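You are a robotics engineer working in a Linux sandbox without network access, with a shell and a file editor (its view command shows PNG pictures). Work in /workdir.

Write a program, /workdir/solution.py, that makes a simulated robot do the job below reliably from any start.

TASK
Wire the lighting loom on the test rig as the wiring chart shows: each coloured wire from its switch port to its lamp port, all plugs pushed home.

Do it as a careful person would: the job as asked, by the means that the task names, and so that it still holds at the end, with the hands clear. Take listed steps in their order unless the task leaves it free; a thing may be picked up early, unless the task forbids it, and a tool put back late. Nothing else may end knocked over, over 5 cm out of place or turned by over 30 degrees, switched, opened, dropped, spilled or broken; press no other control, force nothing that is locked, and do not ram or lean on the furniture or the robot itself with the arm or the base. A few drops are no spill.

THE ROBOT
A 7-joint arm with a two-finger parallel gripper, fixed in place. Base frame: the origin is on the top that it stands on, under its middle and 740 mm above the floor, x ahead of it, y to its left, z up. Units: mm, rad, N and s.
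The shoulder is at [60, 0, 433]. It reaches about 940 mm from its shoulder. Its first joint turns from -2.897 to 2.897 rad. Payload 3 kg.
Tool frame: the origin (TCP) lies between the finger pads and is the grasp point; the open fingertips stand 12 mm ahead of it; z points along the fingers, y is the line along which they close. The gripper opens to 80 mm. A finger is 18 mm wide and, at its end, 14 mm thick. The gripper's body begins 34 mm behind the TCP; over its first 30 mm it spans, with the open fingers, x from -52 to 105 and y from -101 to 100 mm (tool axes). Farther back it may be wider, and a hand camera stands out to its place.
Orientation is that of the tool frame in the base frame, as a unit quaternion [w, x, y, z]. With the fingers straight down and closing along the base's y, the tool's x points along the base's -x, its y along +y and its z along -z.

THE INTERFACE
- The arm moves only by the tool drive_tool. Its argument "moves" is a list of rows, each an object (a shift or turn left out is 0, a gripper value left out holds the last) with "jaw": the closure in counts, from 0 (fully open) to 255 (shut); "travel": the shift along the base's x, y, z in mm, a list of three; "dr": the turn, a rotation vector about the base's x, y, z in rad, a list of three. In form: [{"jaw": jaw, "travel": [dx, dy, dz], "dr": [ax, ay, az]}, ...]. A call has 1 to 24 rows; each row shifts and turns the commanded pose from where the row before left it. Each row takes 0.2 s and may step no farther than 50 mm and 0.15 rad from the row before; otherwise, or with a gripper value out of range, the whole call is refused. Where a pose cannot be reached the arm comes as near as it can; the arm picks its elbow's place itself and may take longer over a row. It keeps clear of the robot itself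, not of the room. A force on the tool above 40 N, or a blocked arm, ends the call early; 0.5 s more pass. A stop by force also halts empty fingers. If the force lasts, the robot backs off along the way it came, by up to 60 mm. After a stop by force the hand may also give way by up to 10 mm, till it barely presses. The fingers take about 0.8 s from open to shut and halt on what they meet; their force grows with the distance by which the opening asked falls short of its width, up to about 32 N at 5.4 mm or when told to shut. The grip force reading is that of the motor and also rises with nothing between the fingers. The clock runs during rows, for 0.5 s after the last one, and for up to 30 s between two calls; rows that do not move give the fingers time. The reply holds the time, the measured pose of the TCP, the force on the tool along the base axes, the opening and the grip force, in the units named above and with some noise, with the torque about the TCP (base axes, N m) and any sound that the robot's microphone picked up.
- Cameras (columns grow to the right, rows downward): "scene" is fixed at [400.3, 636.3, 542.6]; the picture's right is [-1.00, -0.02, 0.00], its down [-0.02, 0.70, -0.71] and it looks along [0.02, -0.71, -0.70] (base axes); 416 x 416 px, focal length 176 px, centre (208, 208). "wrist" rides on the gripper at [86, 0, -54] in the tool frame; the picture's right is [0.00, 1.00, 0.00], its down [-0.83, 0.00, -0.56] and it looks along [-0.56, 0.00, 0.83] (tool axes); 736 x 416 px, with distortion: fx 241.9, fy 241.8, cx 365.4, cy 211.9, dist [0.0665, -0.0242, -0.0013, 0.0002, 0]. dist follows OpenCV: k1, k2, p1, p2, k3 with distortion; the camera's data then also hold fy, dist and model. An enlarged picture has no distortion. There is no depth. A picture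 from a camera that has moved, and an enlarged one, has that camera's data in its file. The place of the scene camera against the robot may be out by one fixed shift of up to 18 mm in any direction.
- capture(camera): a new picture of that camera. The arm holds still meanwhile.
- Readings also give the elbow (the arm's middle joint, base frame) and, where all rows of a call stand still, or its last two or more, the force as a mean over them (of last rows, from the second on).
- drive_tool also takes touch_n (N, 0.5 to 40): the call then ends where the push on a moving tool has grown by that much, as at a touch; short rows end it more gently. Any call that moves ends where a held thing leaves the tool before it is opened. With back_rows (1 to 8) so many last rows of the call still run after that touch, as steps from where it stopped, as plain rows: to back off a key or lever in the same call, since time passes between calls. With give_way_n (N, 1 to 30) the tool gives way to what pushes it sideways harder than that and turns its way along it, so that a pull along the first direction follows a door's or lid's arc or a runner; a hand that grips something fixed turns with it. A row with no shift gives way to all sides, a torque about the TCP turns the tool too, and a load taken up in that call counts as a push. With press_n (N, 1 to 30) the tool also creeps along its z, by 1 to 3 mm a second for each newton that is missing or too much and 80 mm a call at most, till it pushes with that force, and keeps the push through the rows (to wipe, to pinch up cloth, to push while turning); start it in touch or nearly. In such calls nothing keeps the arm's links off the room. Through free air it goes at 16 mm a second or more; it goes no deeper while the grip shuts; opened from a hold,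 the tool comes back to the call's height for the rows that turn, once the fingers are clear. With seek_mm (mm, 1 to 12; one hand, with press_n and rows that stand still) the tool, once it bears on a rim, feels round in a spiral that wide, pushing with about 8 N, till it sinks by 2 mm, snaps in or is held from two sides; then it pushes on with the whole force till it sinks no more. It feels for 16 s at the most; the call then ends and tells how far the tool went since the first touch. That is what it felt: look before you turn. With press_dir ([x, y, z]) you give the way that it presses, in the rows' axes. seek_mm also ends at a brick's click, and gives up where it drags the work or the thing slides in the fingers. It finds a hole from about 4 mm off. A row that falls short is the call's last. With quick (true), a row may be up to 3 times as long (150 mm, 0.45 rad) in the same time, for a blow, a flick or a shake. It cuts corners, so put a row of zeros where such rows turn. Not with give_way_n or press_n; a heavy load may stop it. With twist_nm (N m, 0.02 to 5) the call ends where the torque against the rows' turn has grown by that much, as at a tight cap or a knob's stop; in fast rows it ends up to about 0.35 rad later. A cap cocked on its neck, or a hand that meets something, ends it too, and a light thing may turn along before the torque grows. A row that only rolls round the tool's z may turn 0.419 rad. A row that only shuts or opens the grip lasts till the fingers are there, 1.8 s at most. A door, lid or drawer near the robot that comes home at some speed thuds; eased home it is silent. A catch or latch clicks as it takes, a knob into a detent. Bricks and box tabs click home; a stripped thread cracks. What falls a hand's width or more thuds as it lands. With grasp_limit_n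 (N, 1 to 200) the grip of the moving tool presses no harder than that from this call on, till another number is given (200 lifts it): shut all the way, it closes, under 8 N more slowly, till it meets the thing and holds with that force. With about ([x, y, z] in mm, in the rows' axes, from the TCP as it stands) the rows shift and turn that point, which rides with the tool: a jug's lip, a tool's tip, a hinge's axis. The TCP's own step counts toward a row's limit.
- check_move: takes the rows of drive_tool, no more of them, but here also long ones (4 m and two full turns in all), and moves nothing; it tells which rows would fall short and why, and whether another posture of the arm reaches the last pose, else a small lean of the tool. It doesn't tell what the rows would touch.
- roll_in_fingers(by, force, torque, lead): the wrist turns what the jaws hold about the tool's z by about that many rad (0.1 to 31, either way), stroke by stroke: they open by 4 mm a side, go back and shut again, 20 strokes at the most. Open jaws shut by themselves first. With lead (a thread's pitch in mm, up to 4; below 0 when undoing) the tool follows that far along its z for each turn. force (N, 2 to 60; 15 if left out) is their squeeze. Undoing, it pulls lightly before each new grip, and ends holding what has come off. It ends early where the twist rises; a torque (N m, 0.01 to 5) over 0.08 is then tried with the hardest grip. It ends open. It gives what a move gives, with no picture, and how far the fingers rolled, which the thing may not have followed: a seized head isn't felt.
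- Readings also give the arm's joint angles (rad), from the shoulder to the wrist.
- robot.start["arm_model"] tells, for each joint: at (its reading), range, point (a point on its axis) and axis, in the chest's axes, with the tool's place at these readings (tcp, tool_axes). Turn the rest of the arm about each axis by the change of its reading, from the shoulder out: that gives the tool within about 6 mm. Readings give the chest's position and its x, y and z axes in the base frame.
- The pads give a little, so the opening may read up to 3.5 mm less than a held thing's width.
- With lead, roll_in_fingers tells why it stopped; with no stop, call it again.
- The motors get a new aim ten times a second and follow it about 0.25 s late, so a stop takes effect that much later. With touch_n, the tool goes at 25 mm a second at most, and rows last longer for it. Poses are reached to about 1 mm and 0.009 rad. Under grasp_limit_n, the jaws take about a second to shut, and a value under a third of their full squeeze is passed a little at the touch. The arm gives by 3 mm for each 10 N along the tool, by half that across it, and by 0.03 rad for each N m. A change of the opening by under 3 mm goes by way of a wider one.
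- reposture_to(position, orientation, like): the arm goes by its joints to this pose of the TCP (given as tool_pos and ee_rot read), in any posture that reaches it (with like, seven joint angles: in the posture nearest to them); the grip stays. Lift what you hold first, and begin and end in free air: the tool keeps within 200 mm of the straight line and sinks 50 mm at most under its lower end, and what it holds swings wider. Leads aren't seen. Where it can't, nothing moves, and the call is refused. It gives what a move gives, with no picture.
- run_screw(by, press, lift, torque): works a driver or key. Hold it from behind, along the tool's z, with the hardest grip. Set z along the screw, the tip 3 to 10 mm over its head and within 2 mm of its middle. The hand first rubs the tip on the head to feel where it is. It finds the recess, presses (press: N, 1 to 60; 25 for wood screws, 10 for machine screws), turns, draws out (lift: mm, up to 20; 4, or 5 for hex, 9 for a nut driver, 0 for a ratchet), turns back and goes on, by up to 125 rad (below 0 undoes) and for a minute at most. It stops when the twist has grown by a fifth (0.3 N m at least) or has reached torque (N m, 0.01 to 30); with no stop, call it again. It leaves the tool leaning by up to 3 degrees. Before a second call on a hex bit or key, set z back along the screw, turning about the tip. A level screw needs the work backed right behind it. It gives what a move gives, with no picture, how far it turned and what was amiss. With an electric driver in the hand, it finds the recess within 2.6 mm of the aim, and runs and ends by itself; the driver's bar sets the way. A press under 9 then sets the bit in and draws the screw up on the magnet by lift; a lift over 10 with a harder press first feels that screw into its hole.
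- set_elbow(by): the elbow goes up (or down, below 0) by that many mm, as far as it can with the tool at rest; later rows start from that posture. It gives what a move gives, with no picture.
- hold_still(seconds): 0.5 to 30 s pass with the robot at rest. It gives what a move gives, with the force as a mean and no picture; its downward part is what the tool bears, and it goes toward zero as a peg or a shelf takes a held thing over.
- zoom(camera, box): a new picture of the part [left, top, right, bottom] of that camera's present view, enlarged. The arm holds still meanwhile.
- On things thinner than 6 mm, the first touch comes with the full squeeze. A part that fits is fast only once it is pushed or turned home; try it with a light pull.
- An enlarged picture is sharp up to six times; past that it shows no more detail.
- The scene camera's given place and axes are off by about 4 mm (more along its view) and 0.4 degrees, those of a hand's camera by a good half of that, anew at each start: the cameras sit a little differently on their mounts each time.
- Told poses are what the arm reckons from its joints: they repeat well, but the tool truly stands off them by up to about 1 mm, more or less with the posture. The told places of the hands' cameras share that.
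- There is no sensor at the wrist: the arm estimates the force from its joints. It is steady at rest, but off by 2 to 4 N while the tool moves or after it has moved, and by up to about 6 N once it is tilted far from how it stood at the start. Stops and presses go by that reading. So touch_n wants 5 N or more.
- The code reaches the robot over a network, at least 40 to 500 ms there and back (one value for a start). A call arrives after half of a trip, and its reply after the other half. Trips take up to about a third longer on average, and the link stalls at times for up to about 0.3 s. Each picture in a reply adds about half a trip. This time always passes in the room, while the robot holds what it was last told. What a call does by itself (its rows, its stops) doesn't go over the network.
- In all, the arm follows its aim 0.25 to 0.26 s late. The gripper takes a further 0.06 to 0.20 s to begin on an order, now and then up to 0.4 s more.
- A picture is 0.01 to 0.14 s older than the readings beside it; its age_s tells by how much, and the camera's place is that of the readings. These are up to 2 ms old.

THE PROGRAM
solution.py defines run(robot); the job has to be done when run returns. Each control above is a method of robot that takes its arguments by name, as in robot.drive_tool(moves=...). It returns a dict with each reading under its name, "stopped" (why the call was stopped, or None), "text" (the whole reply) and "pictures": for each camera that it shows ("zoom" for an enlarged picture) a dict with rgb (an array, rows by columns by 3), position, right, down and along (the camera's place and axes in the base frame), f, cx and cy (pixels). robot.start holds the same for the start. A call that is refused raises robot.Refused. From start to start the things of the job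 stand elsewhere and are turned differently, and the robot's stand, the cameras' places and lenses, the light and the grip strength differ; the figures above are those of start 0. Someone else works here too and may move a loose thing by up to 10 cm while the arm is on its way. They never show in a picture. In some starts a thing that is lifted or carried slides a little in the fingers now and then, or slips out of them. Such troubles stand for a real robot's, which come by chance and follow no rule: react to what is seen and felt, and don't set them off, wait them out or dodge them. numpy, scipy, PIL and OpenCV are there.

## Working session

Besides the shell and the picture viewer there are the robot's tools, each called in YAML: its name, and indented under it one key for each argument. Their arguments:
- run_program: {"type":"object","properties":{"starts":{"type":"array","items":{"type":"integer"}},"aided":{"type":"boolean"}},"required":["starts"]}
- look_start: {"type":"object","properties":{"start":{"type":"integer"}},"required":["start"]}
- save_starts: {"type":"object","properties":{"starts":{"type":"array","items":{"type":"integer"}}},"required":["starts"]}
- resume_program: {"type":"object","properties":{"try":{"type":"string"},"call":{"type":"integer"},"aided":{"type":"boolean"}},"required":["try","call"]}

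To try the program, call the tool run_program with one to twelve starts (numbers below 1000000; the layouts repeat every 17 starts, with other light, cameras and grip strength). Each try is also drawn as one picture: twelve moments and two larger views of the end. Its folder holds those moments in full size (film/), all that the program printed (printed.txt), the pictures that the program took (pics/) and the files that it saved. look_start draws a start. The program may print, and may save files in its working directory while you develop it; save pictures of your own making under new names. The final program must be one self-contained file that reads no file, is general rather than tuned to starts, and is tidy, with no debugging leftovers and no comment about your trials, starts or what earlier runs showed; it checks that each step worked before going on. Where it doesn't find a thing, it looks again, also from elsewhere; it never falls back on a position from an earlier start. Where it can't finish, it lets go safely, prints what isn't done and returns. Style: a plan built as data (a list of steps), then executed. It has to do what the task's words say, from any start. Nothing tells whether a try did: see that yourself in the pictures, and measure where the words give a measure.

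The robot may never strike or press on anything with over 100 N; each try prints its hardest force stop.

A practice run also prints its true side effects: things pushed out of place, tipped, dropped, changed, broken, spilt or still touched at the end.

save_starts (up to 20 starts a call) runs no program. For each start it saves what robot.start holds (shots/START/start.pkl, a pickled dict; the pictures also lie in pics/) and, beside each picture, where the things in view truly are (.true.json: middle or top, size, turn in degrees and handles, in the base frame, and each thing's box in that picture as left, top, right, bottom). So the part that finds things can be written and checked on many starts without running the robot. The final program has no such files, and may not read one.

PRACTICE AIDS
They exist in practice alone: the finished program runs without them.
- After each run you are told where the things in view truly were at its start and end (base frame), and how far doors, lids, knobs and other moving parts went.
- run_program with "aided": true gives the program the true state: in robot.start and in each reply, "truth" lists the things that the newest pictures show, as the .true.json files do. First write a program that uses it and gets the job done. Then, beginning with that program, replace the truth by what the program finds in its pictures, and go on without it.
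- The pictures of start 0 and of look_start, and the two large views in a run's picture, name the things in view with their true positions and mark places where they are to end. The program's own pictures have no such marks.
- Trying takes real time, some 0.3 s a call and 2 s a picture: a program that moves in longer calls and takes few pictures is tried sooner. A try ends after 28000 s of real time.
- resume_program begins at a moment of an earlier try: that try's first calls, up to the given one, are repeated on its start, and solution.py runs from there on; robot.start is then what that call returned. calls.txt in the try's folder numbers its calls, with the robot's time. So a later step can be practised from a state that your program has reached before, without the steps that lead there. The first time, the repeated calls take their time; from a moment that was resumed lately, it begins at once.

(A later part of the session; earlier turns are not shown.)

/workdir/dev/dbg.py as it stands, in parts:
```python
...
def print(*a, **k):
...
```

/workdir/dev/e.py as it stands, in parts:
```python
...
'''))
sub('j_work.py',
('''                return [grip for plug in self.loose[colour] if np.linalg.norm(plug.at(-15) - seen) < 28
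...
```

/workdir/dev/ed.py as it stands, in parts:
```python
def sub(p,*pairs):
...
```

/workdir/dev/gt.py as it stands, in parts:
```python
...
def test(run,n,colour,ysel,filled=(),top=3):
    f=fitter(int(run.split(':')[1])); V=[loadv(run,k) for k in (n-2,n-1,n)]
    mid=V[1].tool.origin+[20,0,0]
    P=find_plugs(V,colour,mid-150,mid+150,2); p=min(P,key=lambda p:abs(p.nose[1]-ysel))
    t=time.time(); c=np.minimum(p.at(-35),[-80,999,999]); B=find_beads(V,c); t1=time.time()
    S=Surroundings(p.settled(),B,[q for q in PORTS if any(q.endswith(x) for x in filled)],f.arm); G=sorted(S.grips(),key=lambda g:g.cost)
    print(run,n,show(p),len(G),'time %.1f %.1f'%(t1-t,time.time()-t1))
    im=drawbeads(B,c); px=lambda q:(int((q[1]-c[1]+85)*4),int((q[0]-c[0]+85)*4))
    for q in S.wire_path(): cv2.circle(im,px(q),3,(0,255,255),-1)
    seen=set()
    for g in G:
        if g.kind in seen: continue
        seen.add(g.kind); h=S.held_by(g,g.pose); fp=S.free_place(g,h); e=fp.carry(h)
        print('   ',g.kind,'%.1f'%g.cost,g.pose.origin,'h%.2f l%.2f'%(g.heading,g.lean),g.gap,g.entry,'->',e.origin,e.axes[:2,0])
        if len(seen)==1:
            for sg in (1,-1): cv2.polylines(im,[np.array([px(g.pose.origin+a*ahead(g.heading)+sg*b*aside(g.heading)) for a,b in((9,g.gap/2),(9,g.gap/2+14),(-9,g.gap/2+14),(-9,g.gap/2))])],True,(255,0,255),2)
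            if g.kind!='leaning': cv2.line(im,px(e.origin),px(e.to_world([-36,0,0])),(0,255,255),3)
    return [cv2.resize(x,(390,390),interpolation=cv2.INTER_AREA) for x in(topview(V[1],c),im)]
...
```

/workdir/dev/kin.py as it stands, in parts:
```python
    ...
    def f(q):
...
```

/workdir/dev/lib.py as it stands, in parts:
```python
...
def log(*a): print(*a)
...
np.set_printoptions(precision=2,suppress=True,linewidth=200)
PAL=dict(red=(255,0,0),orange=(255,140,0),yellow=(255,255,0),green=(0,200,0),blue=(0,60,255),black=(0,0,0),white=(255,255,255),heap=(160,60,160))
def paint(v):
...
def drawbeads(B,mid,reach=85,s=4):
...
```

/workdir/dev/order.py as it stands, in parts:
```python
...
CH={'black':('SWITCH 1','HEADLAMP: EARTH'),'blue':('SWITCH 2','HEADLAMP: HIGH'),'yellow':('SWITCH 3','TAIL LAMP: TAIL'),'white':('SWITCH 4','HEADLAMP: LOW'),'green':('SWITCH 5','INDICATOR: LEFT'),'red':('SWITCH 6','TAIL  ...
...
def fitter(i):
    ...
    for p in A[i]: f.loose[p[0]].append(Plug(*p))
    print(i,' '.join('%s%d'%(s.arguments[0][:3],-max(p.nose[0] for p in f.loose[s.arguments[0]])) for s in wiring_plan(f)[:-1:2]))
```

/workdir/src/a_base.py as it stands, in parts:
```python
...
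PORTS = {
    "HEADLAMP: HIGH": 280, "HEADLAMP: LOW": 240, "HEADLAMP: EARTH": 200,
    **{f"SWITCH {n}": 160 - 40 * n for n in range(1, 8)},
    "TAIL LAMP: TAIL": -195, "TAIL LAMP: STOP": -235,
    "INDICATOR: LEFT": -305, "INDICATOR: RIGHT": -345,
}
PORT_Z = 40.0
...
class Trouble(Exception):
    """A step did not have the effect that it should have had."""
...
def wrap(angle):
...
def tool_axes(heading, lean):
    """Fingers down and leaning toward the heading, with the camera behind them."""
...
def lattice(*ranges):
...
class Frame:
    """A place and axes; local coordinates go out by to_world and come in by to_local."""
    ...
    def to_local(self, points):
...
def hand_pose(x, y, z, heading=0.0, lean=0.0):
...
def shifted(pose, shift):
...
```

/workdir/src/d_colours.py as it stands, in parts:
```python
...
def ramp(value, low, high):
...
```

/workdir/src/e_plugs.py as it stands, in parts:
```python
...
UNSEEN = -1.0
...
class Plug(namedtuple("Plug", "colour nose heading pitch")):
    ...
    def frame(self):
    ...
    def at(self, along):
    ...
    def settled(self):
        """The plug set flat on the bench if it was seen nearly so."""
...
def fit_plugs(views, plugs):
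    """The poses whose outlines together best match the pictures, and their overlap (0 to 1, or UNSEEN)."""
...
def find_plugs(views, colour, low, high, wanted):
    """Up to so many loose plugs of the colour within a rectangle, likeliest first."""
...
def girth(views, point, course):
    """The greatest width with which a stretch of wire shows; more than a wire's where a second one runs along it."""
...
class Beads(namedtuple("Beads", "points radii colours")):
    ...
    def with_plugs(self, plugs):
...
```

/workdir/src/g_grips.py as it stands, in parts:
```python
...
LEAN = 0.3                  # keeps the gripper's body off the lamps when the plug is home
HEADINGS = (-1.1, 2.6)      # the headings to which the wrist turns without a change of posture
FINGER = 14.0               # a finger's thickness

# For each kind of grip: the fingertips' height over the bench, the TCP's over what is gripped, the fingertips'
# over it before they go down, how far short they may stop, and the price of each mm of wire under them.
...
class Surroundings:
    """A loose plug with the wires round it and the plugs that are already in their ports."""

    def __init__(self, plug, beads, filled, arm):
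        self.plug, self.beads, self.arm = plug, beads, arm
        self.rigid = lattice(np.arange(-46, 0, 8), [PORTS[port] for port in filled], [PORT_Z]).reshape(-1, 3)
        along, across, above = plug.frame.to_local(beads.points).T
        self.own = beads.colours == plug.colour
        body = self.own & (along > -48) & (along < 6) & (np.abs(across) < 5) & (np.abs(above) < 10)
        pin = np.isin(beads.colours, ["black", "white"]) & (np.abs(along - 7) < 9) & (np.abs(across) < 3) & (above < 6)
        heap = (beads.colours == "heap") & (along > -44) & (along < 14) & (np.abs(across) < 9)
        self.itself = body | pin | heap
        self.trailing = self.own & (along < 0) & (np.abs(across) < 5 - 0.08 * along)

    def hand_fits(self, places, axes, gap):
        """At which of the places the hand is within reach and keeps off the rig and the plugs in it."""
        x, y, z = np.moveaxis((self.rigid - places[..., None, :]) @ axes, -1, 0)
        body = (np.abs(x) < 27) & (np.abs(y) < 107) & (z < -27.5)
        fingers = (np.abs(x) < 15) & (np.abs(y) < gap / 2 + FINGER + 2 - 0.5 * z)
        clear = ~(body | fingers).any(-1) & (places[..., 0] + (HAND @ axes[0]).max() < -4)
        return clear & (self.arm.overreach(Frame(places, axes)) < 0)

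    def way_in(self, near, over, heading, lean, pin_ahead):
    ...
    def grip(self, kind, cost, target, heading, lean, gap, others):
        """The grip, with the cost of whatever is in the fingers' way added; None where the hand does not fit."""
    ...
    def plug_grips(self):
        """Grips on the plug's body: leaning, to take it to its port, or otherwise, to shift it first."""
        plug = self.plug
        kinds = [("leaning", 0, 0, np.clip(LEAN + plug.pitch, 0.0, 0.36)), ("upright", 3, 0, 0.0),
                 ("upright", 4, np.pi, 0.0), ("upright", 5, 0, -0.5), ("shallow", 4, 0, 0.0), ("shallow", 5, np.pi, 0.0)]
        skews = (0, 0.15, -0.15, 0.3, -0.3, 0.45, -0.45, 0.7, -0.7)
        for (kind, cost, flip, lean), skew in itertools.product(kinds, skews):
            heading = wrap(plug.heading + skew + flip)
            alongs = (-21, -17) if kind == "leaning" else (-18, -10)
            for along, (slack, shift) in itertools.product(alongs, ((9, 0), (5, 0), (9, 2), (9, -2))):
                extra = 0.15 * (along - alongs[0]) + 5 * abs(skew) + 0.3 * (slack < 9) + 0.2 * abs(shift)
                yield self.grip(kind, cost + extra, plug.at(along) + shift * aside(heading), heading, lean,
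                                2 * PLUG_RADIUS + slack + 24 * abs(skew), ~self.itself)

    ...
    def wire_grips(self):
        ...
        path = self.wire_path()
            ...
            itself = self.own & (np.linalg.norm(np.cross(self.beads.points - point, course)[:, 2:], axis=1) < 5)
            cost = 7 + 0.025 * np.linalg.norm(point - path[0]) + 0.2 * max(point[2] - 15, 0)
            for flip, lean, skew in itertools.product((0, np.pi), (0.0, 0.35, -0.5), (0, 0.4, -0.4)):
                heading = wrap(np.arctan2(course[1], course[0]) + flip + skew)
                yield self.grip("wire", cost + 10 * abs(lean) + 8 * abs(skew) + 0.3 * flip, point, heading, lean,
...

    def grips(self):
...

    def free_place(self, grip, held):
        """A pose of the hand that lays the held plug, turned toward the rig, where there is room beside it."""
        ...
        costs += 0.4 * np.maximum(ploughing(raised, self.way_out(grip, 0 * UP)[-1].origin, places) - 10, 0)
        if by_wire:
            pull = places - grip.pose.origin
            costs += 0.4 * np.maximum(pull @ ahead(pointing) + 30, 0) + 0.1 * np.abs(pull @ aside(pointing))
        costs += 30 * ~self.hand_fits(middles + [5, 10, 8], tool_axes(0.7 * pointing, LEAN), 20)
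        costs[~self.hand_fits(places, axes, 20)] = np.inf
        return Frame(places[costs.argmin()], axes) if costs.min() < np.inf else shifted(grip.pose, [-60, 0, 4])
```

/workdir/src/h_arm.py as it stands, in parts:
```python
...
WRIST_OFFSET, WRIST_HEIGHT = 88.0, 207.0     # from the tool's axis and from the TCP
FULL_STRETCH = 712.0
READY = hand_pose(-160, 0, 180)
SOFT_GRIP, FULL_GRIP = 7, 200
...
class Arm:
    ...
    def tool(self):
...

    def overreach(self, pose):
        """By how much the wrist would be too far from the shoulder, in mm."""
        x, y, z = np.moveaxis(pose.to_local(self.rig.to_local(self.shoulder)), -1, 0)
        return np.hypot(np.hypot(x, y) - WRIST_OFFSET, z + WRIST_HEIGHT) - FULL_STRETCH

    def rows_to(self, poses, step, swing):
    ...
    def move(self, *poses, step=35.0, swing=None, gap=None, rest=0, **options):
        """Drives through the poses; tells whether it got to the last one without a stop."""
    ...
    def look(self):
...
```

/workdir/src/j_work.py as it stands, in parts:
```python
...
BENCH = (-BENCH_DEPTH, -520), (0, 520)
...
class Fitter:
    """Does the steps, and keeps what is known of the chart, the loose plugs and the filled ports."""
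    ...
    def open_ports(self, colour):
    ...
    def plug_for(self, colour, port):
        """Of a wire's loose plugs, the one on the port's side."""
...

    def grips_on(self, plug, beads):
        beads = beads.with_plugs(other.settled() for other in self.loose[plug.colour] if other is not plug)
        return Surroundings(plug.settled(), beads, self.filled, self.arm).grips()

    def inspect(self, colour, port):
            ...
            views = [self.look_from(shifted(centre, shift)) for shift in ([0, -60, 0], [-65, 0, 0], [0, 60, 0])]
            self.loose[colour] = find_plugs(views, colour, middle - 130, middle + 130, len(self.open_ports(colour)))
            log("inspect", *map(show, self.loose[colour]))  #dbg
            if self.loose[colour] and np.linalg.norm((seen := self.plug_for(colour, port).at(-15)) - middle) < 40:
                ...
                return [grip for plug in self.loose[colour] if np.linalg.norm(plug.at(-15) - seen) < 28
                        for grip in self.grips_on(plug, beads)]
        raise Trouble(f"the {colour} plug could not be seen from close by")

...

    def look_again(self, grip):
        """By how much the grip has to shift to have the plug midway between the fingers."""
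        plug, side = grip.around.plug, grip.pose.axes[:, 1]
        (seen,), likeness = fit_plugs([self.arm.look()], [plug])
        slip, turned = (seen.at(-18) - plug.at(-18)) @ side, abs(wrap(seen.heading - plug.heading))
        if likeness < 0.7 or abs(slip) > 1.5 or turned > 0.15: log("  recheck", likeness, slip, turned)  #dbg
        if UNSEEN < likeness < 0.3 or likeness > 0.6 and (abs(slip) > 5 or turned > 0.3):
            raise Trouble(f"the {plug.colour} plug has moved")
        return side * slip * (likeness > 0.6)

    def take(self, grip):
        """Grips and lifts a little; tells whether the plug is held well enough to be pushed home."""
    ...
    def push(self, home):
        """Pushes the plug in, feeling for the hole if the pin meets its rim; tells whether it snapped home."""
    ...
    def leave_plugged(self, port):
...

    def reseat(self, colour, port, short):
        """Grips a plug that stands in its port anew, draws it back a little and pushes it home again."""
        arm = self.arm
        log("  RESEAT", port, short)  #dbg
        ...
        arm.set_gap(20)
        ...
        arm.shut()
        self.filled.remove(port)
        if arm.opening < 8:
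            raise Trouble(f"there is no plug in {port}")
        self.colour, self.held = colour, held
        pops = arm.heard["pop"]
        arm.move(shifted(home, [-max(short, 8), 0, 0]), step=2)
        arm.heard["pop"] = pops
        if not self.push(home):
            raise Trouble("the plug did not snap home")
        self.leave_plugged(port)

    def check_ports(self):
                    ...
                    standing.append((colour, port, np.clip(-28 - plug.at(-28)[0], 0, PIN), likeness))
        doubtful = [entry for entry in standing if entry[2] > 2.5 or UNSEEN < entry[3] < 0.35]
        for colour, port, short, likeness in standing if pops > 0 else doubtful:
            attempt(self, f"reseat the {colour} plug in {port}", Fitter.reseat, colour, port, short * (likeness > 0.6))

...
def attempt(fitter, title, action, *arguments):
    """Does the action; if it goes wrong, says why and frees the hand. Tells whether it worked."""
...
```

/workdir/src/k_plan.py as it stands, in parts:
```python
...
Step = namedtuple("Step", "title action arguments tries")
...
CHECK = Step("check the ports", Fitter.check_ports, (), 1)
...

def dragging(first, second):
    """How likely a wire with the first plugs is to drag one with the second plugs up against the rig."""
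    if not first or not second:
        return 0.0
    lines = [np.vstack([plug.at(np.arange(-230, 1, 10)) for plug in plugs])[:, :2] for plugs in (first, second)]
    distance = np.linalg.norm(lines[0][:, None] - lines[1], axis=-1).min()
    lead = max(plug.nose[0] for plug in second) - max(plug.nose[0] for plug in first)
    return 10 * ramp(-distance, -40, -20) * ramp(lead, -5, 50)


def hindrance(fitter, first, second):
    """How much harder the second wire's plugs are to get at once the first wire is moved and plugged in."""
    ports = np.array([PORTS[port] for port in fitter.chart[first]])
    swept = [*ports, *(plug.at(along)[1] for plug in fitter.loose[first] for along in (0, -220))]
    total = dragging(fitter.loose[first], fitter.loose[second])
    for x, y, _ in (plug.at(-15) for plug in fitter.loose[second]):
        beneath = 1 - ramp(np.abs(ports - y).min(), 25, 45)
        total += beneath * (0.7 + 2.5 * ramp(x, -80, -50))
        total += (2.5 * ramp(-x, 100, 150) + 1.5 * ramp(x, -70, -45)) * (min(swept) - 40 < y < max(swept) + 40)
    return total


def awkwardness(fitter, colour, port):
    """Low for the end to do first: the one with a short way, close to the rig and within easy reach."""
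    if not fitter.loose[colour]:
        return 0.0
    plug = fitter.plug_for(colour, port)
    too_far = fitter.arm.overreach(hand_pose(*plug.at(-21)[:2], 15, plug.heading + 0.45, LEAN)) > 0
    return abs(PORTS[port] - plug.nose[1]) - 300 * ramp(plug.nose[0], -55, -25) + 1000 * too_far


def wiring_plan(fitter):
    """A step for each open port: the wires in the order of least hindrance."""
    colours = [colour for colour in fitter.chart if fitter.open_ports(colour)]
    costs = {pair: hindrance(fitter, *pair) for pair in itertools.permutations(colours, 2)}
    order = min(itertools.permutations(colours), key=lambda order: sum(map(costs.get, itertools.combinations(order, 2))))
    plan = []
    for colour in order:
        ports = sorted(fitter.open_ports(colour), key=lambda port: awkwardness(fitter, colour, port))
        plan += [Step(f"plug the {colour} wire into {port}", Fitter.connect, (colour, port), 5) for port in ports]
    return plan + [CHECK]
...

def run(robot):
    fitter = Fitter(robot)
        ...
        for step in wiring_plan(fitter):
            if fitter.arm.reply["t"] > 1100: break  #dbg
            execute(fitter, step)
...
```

```bash
cd /workdir/dev; python3 - <<'E'
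from ed import sub
sub('h_arm.py',('''FULL_STRETCH = 712.0
''','''UPPER_ARM, FOREARM, FULL_STRETCH = 326.6, 392.8, 712.0
BACK_BEND = 0.33                             # how far the forearm may lean out over the tool's axis
'''),('''    def overreach(self, pose):
        """By how much the wrist would be too far from the shoulder, in mm."""
        x, y, z = np.moveaxis(pose.to_local(self.rig.to_local(self.shoulder)), -1, 0)
        return np.hypot(np.hypot(x, y) - WRIST_OFFSET, z + WRIST_HEIGHT) - FULL_STRETCH
''','''    def wrist_to_shoulder(self, pose):
        """How far the shoulder would be from the wrist, across the tool's axis and back along it."""
        x, y, z = np.moveaxis(pose.to_local(self.rig.to_local(self.shoulder)), -1, 0)
        return np.hypot(x, y) - WRIST_OFFSET, -z - WRIST_HEIGHT

    def overreach(self, pose):
        """By how much the wrist would be too far from the shoulder, in mm."""
        return np.hypot(*self.wrist_to_shoulder(pose)) - FULL_STRETCH

    def cramped(self, pose):
        """Whether the pose is so near the robot that the wrist would have to bend past its stop."""
        across, back = self.wrist_to_shoulder(pose)
        span = np.hypot(across, back)
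        at_wrist = np.arccos(np.minimum((span ** 2 + FOREARM ** 2 - UPPER_ARM ** 2) / (2 * span * FOREARM), 1))
        return at_wrist - np.arctan2(across, back) > BACK_BEND
'''))
sub('g_grips.py',('''FINGER = 14.0               # a finger's thickness
''','''FINGER = 14.0               # a finger's thickness
WIRE_LENGTH = 520.0
'''),('''    """A loose plug with the wires round it and the plugs that are already in their ports."""

    def __init__(self, plug, beads, filled, arm):
        self.plug, self.beads, self.arm = plug, beads, arm
        self.rigid = lattice(np.arange(-46, 0, 8), [PORTS[port] for port in filled], [PORT_Z]).reshape(-1, 3)
''','''    """A loose plug with the wires round it; wiring lists the filled ports of each wire."""

    def __init__(self, plug, beads, views, wiring, arm):
        self.plug, self.beads, self.views, self.arm = plug, beads, views, arm
        self.rigid = lattice(np.arange(-46, 0, 8), [PORTS[port] for port in sum(wiring, [])], [PORT_Z]).reshape(-1, 3)
        self.spans = np.reshape([list(map(port_place, ports)) for ports in wiring if len(ports) == 2], (-1, 2, 3))
'''),('''        return clear & (self.arm.overreach(Frame(places, axes)) < 0)
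''','''        return clear & (self.arm.overreach(Frame(places, axes)) < 0) & ~self.arm.cramped(Frame(places, axes))
'''),('''(-21, -17) if kind == "leaning" else (-18, -10)''','''(-21, -17) if kind == "leaning" else (-18, -10, -2)'''),
('''max(point[2] - 15, 0)
''','''max(point[2] - 15, 0)
            cost += 15 * ramp(girth(self.views, point, course), 4.0, 4.9)
'''),('''    def free_place(self''','''    def strain(self, start, ends):
        """How much nearer to taut a plugged wire gets if it is drawn along from the start to each of the ends."""
        before, after = (np.linalg.norm(at[..., None, None, :] - self.spans, axis=-1).sum(-1) for at in (start, ends))
        return ((after - np.maximum(before, WIRE_LENGTH - 80)) * (before < WIRE_LENGTH)).max(1, initial=0)

    def free_place(self'''),('''        if by_wire:
            pull''','''        costs += 0.12 * self.strain(grip.pose.origin, places)
        if by_wire:
            pull'''),('''        costs += 30 * ~self.hand_fits(middles + [5, 10, 8], tool_axes(0.7 * pointing, LEAN), 20)
''','''        for leeway in ([5, 10, 8], [-5, -8, 8]):
            costs += 30 * ~self.hand_fits(middles + leeway, tool_axes(0.7 * pointing, LEAN), 20)
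'''))
sub('j_work.py',('''    def grips_on(self, plug, beads):
        beads = beads.with_plugs(other.settled() for other in self.loose[plug.colour] if other is not plug)
        return Surroundings(plug.settled(), beads, self.filled, self.arm).grips()
''','''    def grips_on(self, plug, beads, views):
        beads = beads.with_plugs(other.settled() for other in self.loose[plug.colour] if other is not plug)
        wiring = [[port for port in ports if port in self.filled] for ports in self.chart.values()]
        return Surroundings(plug.settled(), beads, views, wiring, self.arm).grips()
'''),('self.grips_on(plug, beads)]','self.grips_on(plug, beads, views)]'),
('''            self.loose[colour] = find_plugs(views, colour, middle - 130, middle + 130, len(self.open_ports(colour)))
''','''            corners = np.maximum(middle[:2] - 130, BENCH[0]), middle + 130
            self.loose[colour] = find_plugs(views, colour, *corners, len(self.open_ports(colour)))
'''),('''    def look_again(self, grip):
        """By how much the grip has to shift to have the plug midway between the fingers."""
        plug, side = grip.around.plug, grip.pose.axes[:, 1]
        (seen,), likeness = fit_plugs([self.arm.look()], [plug])
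        slip, turned = (seen.at(-18) - plug.at(-18)) @ side, abs(wrap(seen.heading - plug.heading))
        if likeness < 0.7 or abs(slip) > 1.5 or turned > 0.15: log("  recheck", likeness, slip, turned)  #dbg
        if UNSEEN < likeness < 0.3 or likeness > 0.6 and (abs(slip) > 5 or turned > 0.3):
            raise Trouble(f"the {plug.colour} plug has moved")
        return side * slip * (likeness > 0.6)
''','''    def look_again(self, grip):
        """By how much the grip has to shift to have the plug midway between the fingers."""
        plug, side = grip.around.plug, grip.pose.axes[:, 1]
        along = plug.frame.to_local(grip.pose.origin)[0]
        (seen,), likeness = fit_plugs([self.arm.look()], [plug])
        slip, turned = (seen.at(along) - plug.at(along)) @ side, abs(wrap(seen.heading - plug.heading))
        if likeness < 0.7 or abs(slip) > 1.5 or turned > 0.15: log("  recheck", likeness, slip, turned)  #dbg
        if UNSEEN < likeness < 0.3 or likeness > 0.6 and (abs(slip) > 12 or turned > 0.35):
            raise Trouble(f"the {plug.colour} plug has moved")
        return side * slip * (likeness > 0.6)
'''),('''    def reseat(self, colour, port, short):
        """Grips a plug that stands in its port anew, draws it back a little and pushes it home again."""
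''','''    def reseat(self, port, short):
        """Grips a plug that stands in its port anew and pushes it as far in as it goes."""
'''),('''        self.filled.remove(port)
        if arm.opening < 8:
            raise Trouble(f"there is no plug in {port}")
        self.colour, self.held = colour, held
        pops = arm.heard["pop"]
        arm.move(shifted(home, [-max(short, 8), 0, 0]), step=2)
        arm.heard["pop"] = pops
        if not self.push(home):
            raise Trouble("the plug did not snap home")
        self.leave_plugged(port)
''','''        if arm.opening < 8:
            self.filled.remove(port)
            raise Trouble(f"there is no plug in {port}")
        arm.move(shifted(home, [8, 0, 0]), step=2, touch_n=22)
        log("  reseated", arm.tool.origin - home.origin, arm.force, arm.opening)  #dbg
        self.leave_plugged(port)
'''),('entry[2] > 2.5 or','entry[2] > 3 or'),('Fitter.reseat, colour, port, short','Fitter.reseat, port, short'),
('''plug in {port}", Fitter.reseat''','''plug in {port}", Fitter.reseat'''))
s=open('/workdir/src/k_plan.py').read()
a=s.index('def dragging'); b=s.index('def run(')
s=s[:a]+'''def dragging(first, second):
    """How likely a wire with the first plugs is to drag one with the second plugs up against the rig."""
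    lines = [np.vstack([plug.at(np.arange(-230, 1, 10)) for plug in plugs])[:, :2] for plugs in (first, second)]
    distance = np.linalg.norm(lines[0][:, None] - lines[1], axis=-1).min()
    lead = max(plug.nose[0] for plug in second) - max(plug.nose[0] for plug in first)
    return ramp(-distance, -40, -20) * ramp(lead, -5, 50)


def awkwardness(fitter, colour, port):
    """Low for a wire's end to do first: the one with a short way, close to the rig and within easy reach."""
    if not fitter.loose[colour]:
        return 0.0
    plug = fitter.plug_for(colour, port)
    too_far = fitter.arm.overreach(hand_pose(*plug.at(-21)[:2], 15, plug.heading + 0.45, LEAN)) > 0
    too_near = fitter.arm.cramped(hand_pose(*plug.at(-21)[:2], 15, plug.heading - 0.3, LEAN))
    return abs(PORTS[port] - plug.nose[1]) - 300 * ramp(plug.nose[0], -55, -25) + 1000 * (too_far or too_near)


def hindrance(fitter, first, second):
    """How much harder the second end is to get at once the first is plugged in; an end is a colour and a port."""
    if first[0] == second[0]:
        return 20.0 * (awkwardness(fitter, *first) > awkwardness(fitter, *second))
    if not fitter.loose[first[0]] or not fitter.loose[second[0]]:
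        return 0.0
    start, goal = fitter.plug_for(*first).nose[1], PORTS[first[1]]
    x, y, _ = fitter.plug_for(*second).at(-15)
    way = np.sign(goal - start)
    beneath = 1 - ramp(abs(goal - y), 25, 45)
    swept = ramp(way * (y - start), -30, 0) * ramp(way * (goal - y), -40, 60)
    return (2.5 * dragging(fitter.loose[first[0]], fitter.loose[second[0]]) + beneath * (0.7 + 2.5 * ramp(x, -80, -50))
            + swept * (1.5 + 1.5 * ramp(-x, 100, 150) + 1.5 * ramp(x, -70, -45)) + 0.001 * abs(goal - start))


def wiring_plan(fitter):
    """A step for each open port, in an order in which the wires get little in each other's way."""
    ends = [(colour, port) for colour in fitter.chart for port in fitter.open_ports(colour)]
    ends.sort(key=lambda end: awkwardness(fitter, *end))
    costs = {pair: hindrance(fitter, *pair) for pair in itertools.permutations(ends, 2)}
    for end in ends * 5:
        ends.remove(end)
        ends.insert(np.cumsum([0] + [costs[other, end] - costs[end, other] for other in ends]).argmin(), end)
    return [Step("plug the {} wire into {}".format(*end), Fitter.connect, end, 5) for end in ends] + [CHECK]


def execute(fitter, step):
    """Tries a step as often as it allows, checking the ports whenever a plug was heard to come out."""
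    for _ in range(step.tries):
        worked = attempt(fitter, step.title, step.action, *step.arguments)
        if fitter.arm.heard["pop"]:
            attempt(fitter, CHECK.title, CHECK.action)
        if worked:
            return True
    return False


'''+s[b:].replace('if fitter.arm.reply["t"] > 1100: break  #dbg','if fitter.arm.reply["t"] > 1400 and step is not CHECK: continue  #dbg')
open('/workdir/src/k_plan.py','w').write(s)
s=open('order.py').read()
s=s[:s.index('    print(i,')]+'''    print(i,' '.join('%s%s'%(s.arguments[0][:3],s.arguments[1][-1] if 'SW' in s.arguments[1] else 'L') for s in wiring_plan(f)[:-1]))
'''
open('order.py','w').write(s)
s=open('gt.py').read()
s=s.replace("B,[q for q in PORTS if any(q.endswith(x) for x in filled)],f.arm)","B.with_plugs(o.settled() for o in P if o is not p),V,[[q for q in w if any(q.endswith(x) for x in filled)] for w in CH.values()],f.arm)").replace("drawbeads(B,c)","drawbeads(S.beads,c)")
open('gt.py','w').write(s)
s=open('lib.py').read().replace("heap=(160,60,160)","heap=(160,60,160),plug=(90,0,90)"); open('lib.py','w').write(s)
E
python3 order.py; python3 gt.py 18:28,37,orange,-342 18:28,37,orange,-301 18:25,55,black,201,LOW,4,1 18:29,31,black,119,2,HIGH,EARTH 18:29,80,yellow,-8,2,4,6 18:32,156,black,232,2,HIGH,LOW,4 | cut -c1-110; cd ..; ./build.sh
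```

```text
0 bla1 blaL redL yel3 whi4 bluL gre5 red6 ora7 oraL greL yelL blu2 whiL
1 redL yel3 whiL whi4 bla1 blaL bluL gre5 red6 ora7 oraL blu2 greL yelL
2 redL oraL whi4 bla1 blaL whiL gre5 red6 ora7 greL yel3 blu2 bluL yelL
3 bla1 blaL bluL whi4 yel3 yelL gre5 greL red6 redL ora7 oraL whiL blu2
4 blaL oraL yelL yel3 redL whi4 whiL blu2 red6 gre5 bluL bla1 greL ora7
5 bluL whi4 yel3 oraL gre5 whiL bla1 blu2 blaL greL red6 redL ora7 yelL
6 oraL redL bluL gre5 red6 ora7 greL yel3 yelL bla1 whi4 blaL blu2 whiL
7 yel3 redL gre5 oraL red6 whiL yelL whi4 bluL bla1 blaL blu2 ora7 greL
8 redL red6 oraL yel3 whiL whi4 bla1 blaL gre5 blu2 bluL ora7 greL yelL
9 redL oraL bla1 blaL whiL whi4 bluL yel3 gre5 red6 blu2 greL yelL ora7
10 blaL yel3 gre5 redL bla1 bluL oraL greL red6 yelL whi4 ora7 blu2 whiL
11 bla1 redL blaL bluL yel3 gre5 red6 ora7 oraL greL yelL whi4 blu2 whiL
12 oraL redL whi4 blu2 bluL bla1 blaL red6 whiL yel3 gre5 greL yelL ora7
13 oraL blaL yel3 redL gre5 bla1 bluL red6 blu2 greL yelL whi4 whiL ora7
14 bluL oraL whi4 whiL bla1 blaL yel3 gre5 red6 ora7 redL blu2 greL yelL
15 redL blaL bla1 red6 oraL yelL yel3 whi4 gre5 whiL bluL blu2 ora7 greL
16 oraL bluL blaL bla1 redL yel3 red6 yelL gre5 whi4 blu2 whiL ora7 greL
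18:28 37 ora(-93,-342,4.6 h-20 p0.00) 123 time 0.7 0.1
    leaning 2.2 [-112.58 -334.78   15.32] h-0.80 l0.30 30.8 None -> [-157.89 -349.78    9.5 ] [ 0.7  -0.71]
    upright 5.0 [-109.76 -335.8    16.05] h-0.35 l-0.50 20.0 None -> [ -71.94 -264.81    9.3 ] [1. 0.]
    wire 11.7 [-178.5  -310.03   14.66] h-0.39 l0.35 12 None -> [-187.94 -280.     10.2 ] [1. 0.]
18:28 37 ora(-81,-301,4.7 h-17 p0.01) 259 time 0.6 0.1
    leaning 1.1 [ -99.93 -293.57   15.32] h-0.44 l0.30 23.6 None -> [-176.05 -237.12    9.3 ] [ 1. -0.]
    upright 3.4 [ -97.34 -294.33   13.2 ] h-0.29 l0.00 20.0 None -> [-176.05 -237.12    9.3 ] [ 1. -0.]
    shallow 4.0 [ -97.92 -296.24   16.3 ] h-0.29 l0.00 20.0 None -> [-176.05 -237.12    7.5 ] [ 1. -0.]
    wire 11.0 [-139.68 -283.3    14.66] h-0.33 l0.35 12 None -> [-176.05 -237.12   10.2 ] [1. 0.]
18:25 55 bla(-85,201,4.8 h27 p-0.03) 265 time 0.6 1.0
    leaning 23.3 [-99.8  193.67  15.32] h1.17 l0.30 36.8 [  0. -24.   0.] -> [-60.   166.59   9.3 ] [ 1. -0.]
    wire 23.4 [-171.56  153.73   12.3 ] h0.70 l0.00 12 None -> [-99.02 134.59  10.2 ] [1. 0.]
    upright 29.3 [-100.69  193.22   13.2 ] h0.47 l0.00 20.0 [16. -4.  0.] -> [-60.   166.59   9.3 ] [ 1. -0.]
    shallow 30.3 [-100.69  193.22   16.3 ] h0.47 l0.00 20.0 [16. -4.  0.] -> [-60.   166.59   7.5 ] [ 1. -0.]
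18:29 31 bla(-92,118,5.7 h-9 p-0.06) 375 time 0.6 1.5
    shallow 11.7 [-93.56 118.78  16.3 ] h0.53 l0.00 36.8 [0. 8. 0.] -> [-71.39 148.92   7.5 ] [1. 0.]
    upright 16.2 [-93.56 118.78  13.2 ] h0.28 l0.00 30.8 [4. 8. 0.] -> [-71.39 148.92   9.3 ] [ 1. -0.]
    wire 22.5 [-181.04  149.45   14.66] h-0.60 l0.35 12 None -> [-115.39  176.92   10.2 ] [ 1. -0.]
    leaning 26.2 [-112.3   121.91   15.32] h-0.17 l0.30 20.0 [ 8. 12.  0.] -> [-71.39 148.92   9.3 ] [1. 0.]
18:29 80 yel(-82,-8,7.0 h-55 p0.01) 160 time 0.6 0.3
    shallow 8.9 [-92.7    6.95  16.3 ] h-0.65 l0.00 27.2 [-4.  0.  0.] -> [-71.96 -11.49   7.5 ] [1. 0.]
    upright 9.9 [-83.44  -6.1   13.2 ] h-0.50 l0.00 30.8 [0. 0. 0.] -> [-71.96 -11.49   9.3 ] [1. 0.]
    leaning 14.1 [-94.43   9.4   15.32] h-0.65 l0.30 27.2 [-4.  0.  0.] -> [-71.96 -11.49   9.3 ] [1. 0.]
    wire 14.8 [-146.28   71.57   12.3 ] h-0.73 l0.00 12 None -> [-147.96   60.51   10.2 ] [1. 0.]
18:32 156 bla(-191,233,5.0 h-16 p-0.00) 522 time 0.6 0.2
    upright 6.9 [-193.09  233.12   13.2 ] h-0.59 l0.00 27.2 None -> [-190.56  208.8     9.3 ] [1. 0.]
    shallow 7.9 [-193.09  233.12   16.3 ] h-0.59 l0.00 27.2 None -> [-190.56  208.8     7.5 ] [1. 0.]
    wire 22.6 [-253.36  242.96   14.05] h0.13 l0.00 12 None -> [-222.56  204.8     8.45] [ 1. -0.]
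    leaning 25.0 [-211.31  238.5    15.32] h-0.29 l0.30 20.0 None -> [-190.56  208.8     9.3 ] [1. 0.]
1531 solution.py
```

run_program:
  starts: [35,36,37,38,41,42,44,46,47,49,39,45]
  aided: true

```text
start 35: the program ran to its end; ended at 1074 s after 511 calls; force stops 0; side effects: none; picture: runs/019_start35/film.png
truly, at the start (base frame, mm): blue wire middle [519.0, 564.0, 4.0]; blue bullet plug middle [651.0, 536.0, 6.0], turned -109.0 degrees; blue bullet plug middle [636.0, 498.0, 6.0], turned -112.0 degrees; black wire middle [480.0, 532.0, 3.0]; black bullet plug middle [586.0, 454.0, 6.0], turned -132.0 degrees; black bullet plug middle [561.0, 423.0, 6.0], turned -135.0 degrees; white wire middle [539.0, 496.0, 2.0]; white bullet plug middle [641.0, 410.0, 6.0], turned -136.0 degrees; white bullet plug middle [611.0, 380.0, 6.0], turned -138.0 degrees; yellow wire middle [367.0, 383.0, 3.0]; yellow bullet plug middle [489.0, 329.0, 6.0], turned -119.0 degrees; yellow bullet plug middle [468.0, 294.0, 6.0], turned -126.0 degrees; green wire middle [327.0, 333.0, 3.0]; green bullet plug middle [429.0, 250.0, 6.0], turned -131.0 degrees; green bullet plug middle [404.0, 221.0, 6.0], turned -139.0 degrees; red wire middle [262.0, 215.0, 2.0]
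truly, at the end (base frame, mm): blue wire middle [602.0, 469.0, 19.0]; blue bullet plug middle [757.0, 452.0, 40.0], turned -135.0 degrees; blue bullet plug middle [616.0, 310.0, 40.0], turned -135.0 degrees; black wire middle [570.0, 444.0, 16.0]; black bullet plug middle [701.0, 395.0, 40.0], turned -135.0 degrees; black bullet plug middle [645.0, 338.0, 40.0], turned -135.0 degrees; white wire middle [560.0, 417.0, 19.0]; white bullet plug middle [729.0, 423.0, 40.0], turned -135.0 degrees; white bullet plug middle [560.0, 253.0, 40.0], turned -135.0 degrees; yellow wire middle [421.0, 281.0, 19.0]; yellow bullet plug middle [588.0, 282.0, 40.0], turned -135.0 degrees; yellow bullet plug middle [422.0, 116.0, 40.0], turned -135.0 degrees; green wire middle [361.0, 215.0, 20.0]; green bullet plug middle [531.0, 225.0, 40.0], turned -135.0 degrees; green bullet plug middle [344.0, 38.0, 40.0], turned -135.0 degrees; red wire middle [354.0, 223.0, 16.0]
All seven wires are plugged in as the chart shows.

start 36: the simulator could not run this start; take another

start 37: the program did not end by itself; ended at 183 s after 141 calls; force stops 0; side effects: none; picture: runs/019_start37/film.png
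truly, at the start (base frame, mm): blue wire middle [757.0, -128.0, 2.0]; blue bullet plug middle [832.0, -240.0, 6.0], turned -155.0 degrees; blue bullet plug middle [794.0, -258.0, 6.0], turned -155.0 degrees; black wire middle [671.0, -154.0, 3.0]; black bullet plug middle [724.0, -276.0, 6.0], turned -165.0 degrees; black bullet plug middle [685.0, -289.0, 6.0], turned -172.0 degrees; white wire middle [629.0, -133.0, 3.0]; white bullet plug middle [639.0, -266.0, 6.0], turned -176.0 degrees; white bullet plug middle [598.0, -264.0, 6.0], turned 178.0 degrees; yellow wire middle [487.0, -132.0, 2.0]; yellow bullet plug middle [508.0, -249.0, 6.0], turned -155.0 degrees; yellow bullet plug middle [470.0, -267.0, 6.0], turned -155.0 degrees; green wire middle [441.0, -109.0, 5.0]; green bullet plug middle [422.0, -219.0, 7.0], turned 8.0 degrees; green bullet plug middle [383.0, -241.0, 6.0], turned -29.0 degrees; red wire middle [472.0, -25.0, 2.0]
truly, at the end (base frame, mm): blue wire middle [790.0, -167.0, 10.0]; blue bullet plug middle [805.0, -316.0, 40.0], turned 179.0 degrees; blue bullet plug middle [794.0, -266.0, 6.0], turned -144.0 degrees; black wire middle [670.0, -188.0, 18.0]; black bullet plug middle [725.0, -316.0, 40.0], turned 179.0 degrees; black bullet plug middle [645.0, -316.0, 40.0], turned 180.0 degrees; white wire middle [630.0, -133.0, 3.0]; white bullet plug middle [638.0, -267.0, 6.0], turned 178.0 degrees; white bullet plug middle [598.0, -264.0, 6.0], turned 178.0 degrees; yellow wire middle [487.0, -132.0, 2.0]; yellow bullet plug middle [508.0, -249.0, 6.0], turned -155.0 degrees; yellow bullet plug middle [470.0, -267.0, 6.0], turned -155.0 degrees; green wire middle [441.0, -109.0, 5.0]; green bullet plug middle [422.0, -219.0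, 7.0], turned 8.0 degrees; green bullet plug middle [383.0, -241.0, 6.0], turned -29.0 degrees; red wire middle [472.0, -25.0, 2.0]

start 38: the simulator could not run this start; take another

start 41: the simulator could not run this start; take another

start 42: the simulator could not run this start; take another

start 44: the program ran to its end; ended at 1235 s after 606 calls; force stops 0; side effects: none; picture: runs/019_start44/film.png
truly, at the start (base frame, mm): blue wire middle [588.0, 413.0, 3.0]; blue bullet plug middle [709.0, 351.0, 6.0], turned -127.0 degrees; blue bullet plug middle [683.0, 319.0, 6.0], turned -127.0 degrees; black wire middle [662.0, 377.0, 2.0]; black bullet plug middle [721.0, 256.0, 6.0], turned -162.0 degrees; black bullet plug middle [681.0, 243.0, 6.0], turned -162.0 degrees; white wire middle [453.0, 284.0, 2.0]; white bullet plug middle [568.0, 213.0, 6.0], turned -131.0 degrees; white bullet plug middle [540.0, 181.0, 6.0], turned -131.0 degrees; yellow wire middle [446.0, 180.0, 2.0]; yellow bullet plug middle [565.0, 117.0, 6.0], turned -127.0 degrees; yellow bullet plug middle [539.0, 83.0, 6.0], turned -127.0 degrees; green wire middle [368.0, 133.0, 2.0]; green bullet plug middle [488.0, 73.0, 6.0], turned -125.0 degrees; green bullet plug middle [465.0, 39.0, 6.0], turned -129.0 degrees; red wire middle [314.0, 127.0, 3.0]
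truly, at the end (base frame, mm): blue wire middle [638.0, 292.0, 19.0]; blue bullet plug middle [793.0, 275.0, 40.0], turned -135.0 degrees; blue bullet plug middle [652.0, 133.0, 40.0], turned -135.0 degrees; black wire middle [633.0, 292.0, 14.0]; black bullet plug middle [737.0, 218.0, 40.0], turned -135.0 degrees; black bullet plug middle [680.0, 161.0, 40.0], turned -135.0 degrees; white wire middle [597.0, 243.0, 21.0]; white bullet plug middle [765.0, 246.0, 40.0], turned -135.0 degrees; white bullet plug middle [595.0, 77.0, 40.0], turned -135.0 degrees; yellow wire middle [464.0, 107.0, 18.0]; yellow bullet plug middle [623.0, 105.0, 40.0], turned -135.0 degrees; yellow bullet plug middle [457.0, -61.0, 40.0], turned -135.0 degrees; green wire middle [390.0, 26.0, 19.0]; green bullet plug middle [567.0, 48.0, 40.0], turned -135.0 degrees; green bullet plug middle [379.0, -139.0, 40.0], turned -135.0 degrees; red wire middle [409.0, 44.0, 13.0]
All seven wires are plugged in as the chart shows.

start 46: the simulator could not run this start; take another

start 47: the program did not end by itself; ended at 959 s after 520 calls; force stops 0; side effects: loom green wire is still touched; picture: runs/019_start47/film.png
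truly, at the start (base frame, mm): blue wire middle [588.0, 447.0, 3.0]; blue bullet plug middle [674.0, 339.0, 6.0], turned -151.0 degrees; blue bullet plug middle [634.0, 325.0, 6.0], turned -146.0 degrees; black wire middle [635.0, 350.0, 2.0]; black bullet plug middle [720.0, 246.0, 6.0], turned -148.0 degrees; black bullet plug middle [683.0, 225.0, 6.0], turned -148.0 degrees; white wire middle [487.0, 314.0, 2.0]; white bullet plug middle [561.0, 202.0, 6.0], turned -155.0 degrees; white bullet plug middle [523.0, 184.0, 6.0], turned -155.0 degrees; yellow wire middle [495.0, 235.0, 3.0]; yellow bullet plug middle [577.0, 129.0, 6.0], turned -152.0 degrees; yellow bullet plug middle [539.0, 108.0, 6.0], turned -152.0 degrees; green wire middle [367.0, 121.0, 3.0]; green bullet plug middle [492.0, 76.0, 6.0], turned -123.0 degrees; green bullet plug middle [474.0, 38.0, 6.0], turned -121.0 degrees; red wire middle [363.0, 91.0, 3.0]
truly, at the end (base frame, mm): blue wire middle [638.0, 292.0, 20.0]; blue bullet plug middle [793.0, 275.0, 40.0], turned -135.0 degrees; blue bullet plug middle [652.0, 133.0, 40.0], turned -135.0 degrees; black wire middle [618.0, 283.0, 15.0]; black bullet plug middle [737.0, 218.0, 40.0], turned -135.0 degrees; black bullet plug middle [680.0, 161.0, 40.0], turned -135.0 degrees; white wire middle [597.0, 243.0, 20.0]; white bullet plug middle [765.0, 246.0, 40.0], turned -135.0 degrees; white bullet plug middle [595.0, 77.0, 40.0], turned -135.0 degrees; yellow wire middle [472.0, 107.0, 23.0]; yellow bullet plug middle [623.0, 105.0, 40.0], turned -135.0 degrees; yellow bullet plug middle [457.0, -61.0, 40.0], turned -135.0 degrees; green wire middle [436.0, 26.0, 61.0]; green bullet plug middle [566.0, 48.0, 40.0], turned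 -134.0 degrees; green bullet plug middle [379.0, -137.0, 40.0], turned -137.0 degrees; red wire middle [457.0, 50.0, 46.0]

start 49: the program ran to its end; ended at 1537 s after 790 calls; force stops 0; side effects: none; picture: runs/019_start49/film.png
truly, at the start (base frame, mm): blue wire middle [504.0, 372.0, 4.0]; blue bullet plug middle [637.0, 366.0, 6.0], turned -107.0 degrees; blue bullet plug middle [631.0, 324.0, 6.0], turned -98.0 degrees; black wire middle [666.0, 392.0, 2.0]; black bullet plug middle [727.0, 272.0, 6.0], turned -162.0 degrees; black bullet plug middle [687.0, 259.0, 6.0], turned -162.0 degrees; white wire middle [511.0, 310.0, 3.0]; white bullet plug middle [578.0, 193.0, 6.0], turned -159.0 degrees; white bullet plug middle [538.0, 178.0, 6.0], turned -159.0 degrees; yellow wire middle [436.0, 151.0, 2.0]; yellow bullet plug middle [566.0, 116.0, 6.0], turned -114.0 degrees; yellow bullet plug middle [549.0, 78.0, 6.0], turned -114.0 degrees; green wire middle [309.0, 132.0, 2.0]; green bullet plug middle [440.0, 99.0, 6.0], turned -113.0 degrees; green bullet plug middle [423.0, 61.0, 6.0], turned -113.0 degrees; red wire middle [300.0, 16.0, 2.0]
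truly, at the end (base frame, mm): blue wire middle [638.0, 243.0, 26.0]; blue bullet plug middle [652.0, 133.0, 40.0], turned -135.0 degrees; blue bullet plug middle [793.0, 275.0, 40.0], turned -135.0 degrees; black wire middle [699.0, 297.0, 19.0]; black bullet plug middle [736.0, 218.0, 40.0], turned -135.0 degrees; black bullet plug middle [680.0, 161.0, 40.0], turned -135.0 degrees; white wire middle [607.0, 220.0, 29.0]; white bullet plug middle [765.0, 246.0, 40.0], turned -135.0 degrees; white bullet plug middle [595.0, 77.0, 40.0], turned -135.0 degrees; yellow wire middle [455.0, 100.0, 20.0]; yellow bullet plug middle [623.0, 105.0, 40.0], turned -135.0 degrees; yellow bullet plug middle [457.0, -61.0, 40.0], turned -135.0 degrees; green wire middle [459.0, 163.0, 8.0]; green bullet plug middle [567.0, 48.0, 40.0], turned -135.0 degrees; green bullet plug middle [421.0, 42.0, 6.0], turned -166.0 degrees; red wire middle [422.0, 59.0, 18.0]
Not done: green to INDICATOR: LEFT, orange to SWITCH 7, orange to INDICATOR: RIGHT.

start 39: the simulator could not run this start; take another

start 45: the simulator could not run this start; take another
```

```bash
cd /workdir; df -h /workdir /tmp | cat; free -g; nproc; uptime; ls -d runs/019*; for s in 37 47; do echo "-- $s"; cat runs/019_start$s/printed.txt | tail -5; tail -2 runs/019_start$s/calls.txt | cut -c1-200; ls runs/019_start$s | head -6 | tr '\n' ' '; tail -3 runs/019_start$s/log.txt; done; ls -la --time-style=full-iso runs/019*/film.png | awk '{print $7,$9}'; N=0 dev/lg.sh 19 35 44 49
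```

```text
Filesystem      Size  Used Avail Use% Mounted on
/dev/vda        252G  8.0G   74G  10% /
/dev/vda        252G  8.0G   74G  10% /
               total        used        free      shared  buff/cache   available
Mem:               3           0           3           0           0           3
Swap:              0           0           0
2
 21:23:15 up  7:19,  0 users,  load average: 0.02, 0.46, 3.52
runs/019_start35
runs/019_start36
runs/019_start37
runs/019_start38
runs/019_start39
runs/019_start41
runs/019_start42
runs/019_start44
runs/019_start45
runs/019_start46
runs/019_start47
runs/019_start49
-- 37
140 183.2 s drive_tool
141 183.3 s capture
calls.txt film film.png log.txt pics printed.txt [34]   pushed True [-0.4 -0.9 -0.2] [-20.3   1.7   2.4] 10.4
[34] ===== white SWITCH 4 176.6 [-0.4  0.6 -0.5  2.9  0.2 -0.4  0.6]
[37] inspect whi(-52,72,6.0 h-2 p0.02) whi(-49,113,6.5 h-2 p0.02)
-- 47
519 959.0 s drive_tool
520 959.4 s capture
calls.txt film film.png log.txt pics printed.txt [116] TROUBLE plug the orange wire into SWITCH 7 no good grip was had on the orange plug
[116] ===== orange SWITCH 7 950.5 [ 0.3  0.5  0.1  2.9  0.2 -0.2  0.9]
[119] inspect ora(-125,-166,7.2 h22 p-0.01)
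00:00:00.000000000 runs/019_start35/film.png
00:00:00.000000000 runs/019_start37/film.png
00:00:00.000000000 runs/019_start44/film.png
00:00:00.000000000 runs/019_start47/film.png
00:00:00.000000000 runs/019_start49/film.png
##### 019_start35 red yel whi whi bla bla blu gre red ora ora blu gre yel gre | LAID:2 STRAI:1  pop:1
checks 41 overlap min -1.0 dx -1.4 12.1
[101] check SWITCH 5 -1.0 [12.1 -3. 3.9] [0.88, 0.86]
##### 019_start44 bla yel gre red bla blu blu ora ora gre red yel whi ora ora blu whi | TROUBLE:3 LAID:10 STRAI:1
checks 14 overlap min 0.81 dx -1.2 3.2
##### 019_start49 red bla red ora ora ora ora ora yel yel whi gre bla whi blu blu ora ora ora ora ora gre gre gre gre gre | TROUBLE:15 LAID:11
checks 33 overlap min 0.81 dx -1.5 3.4
```

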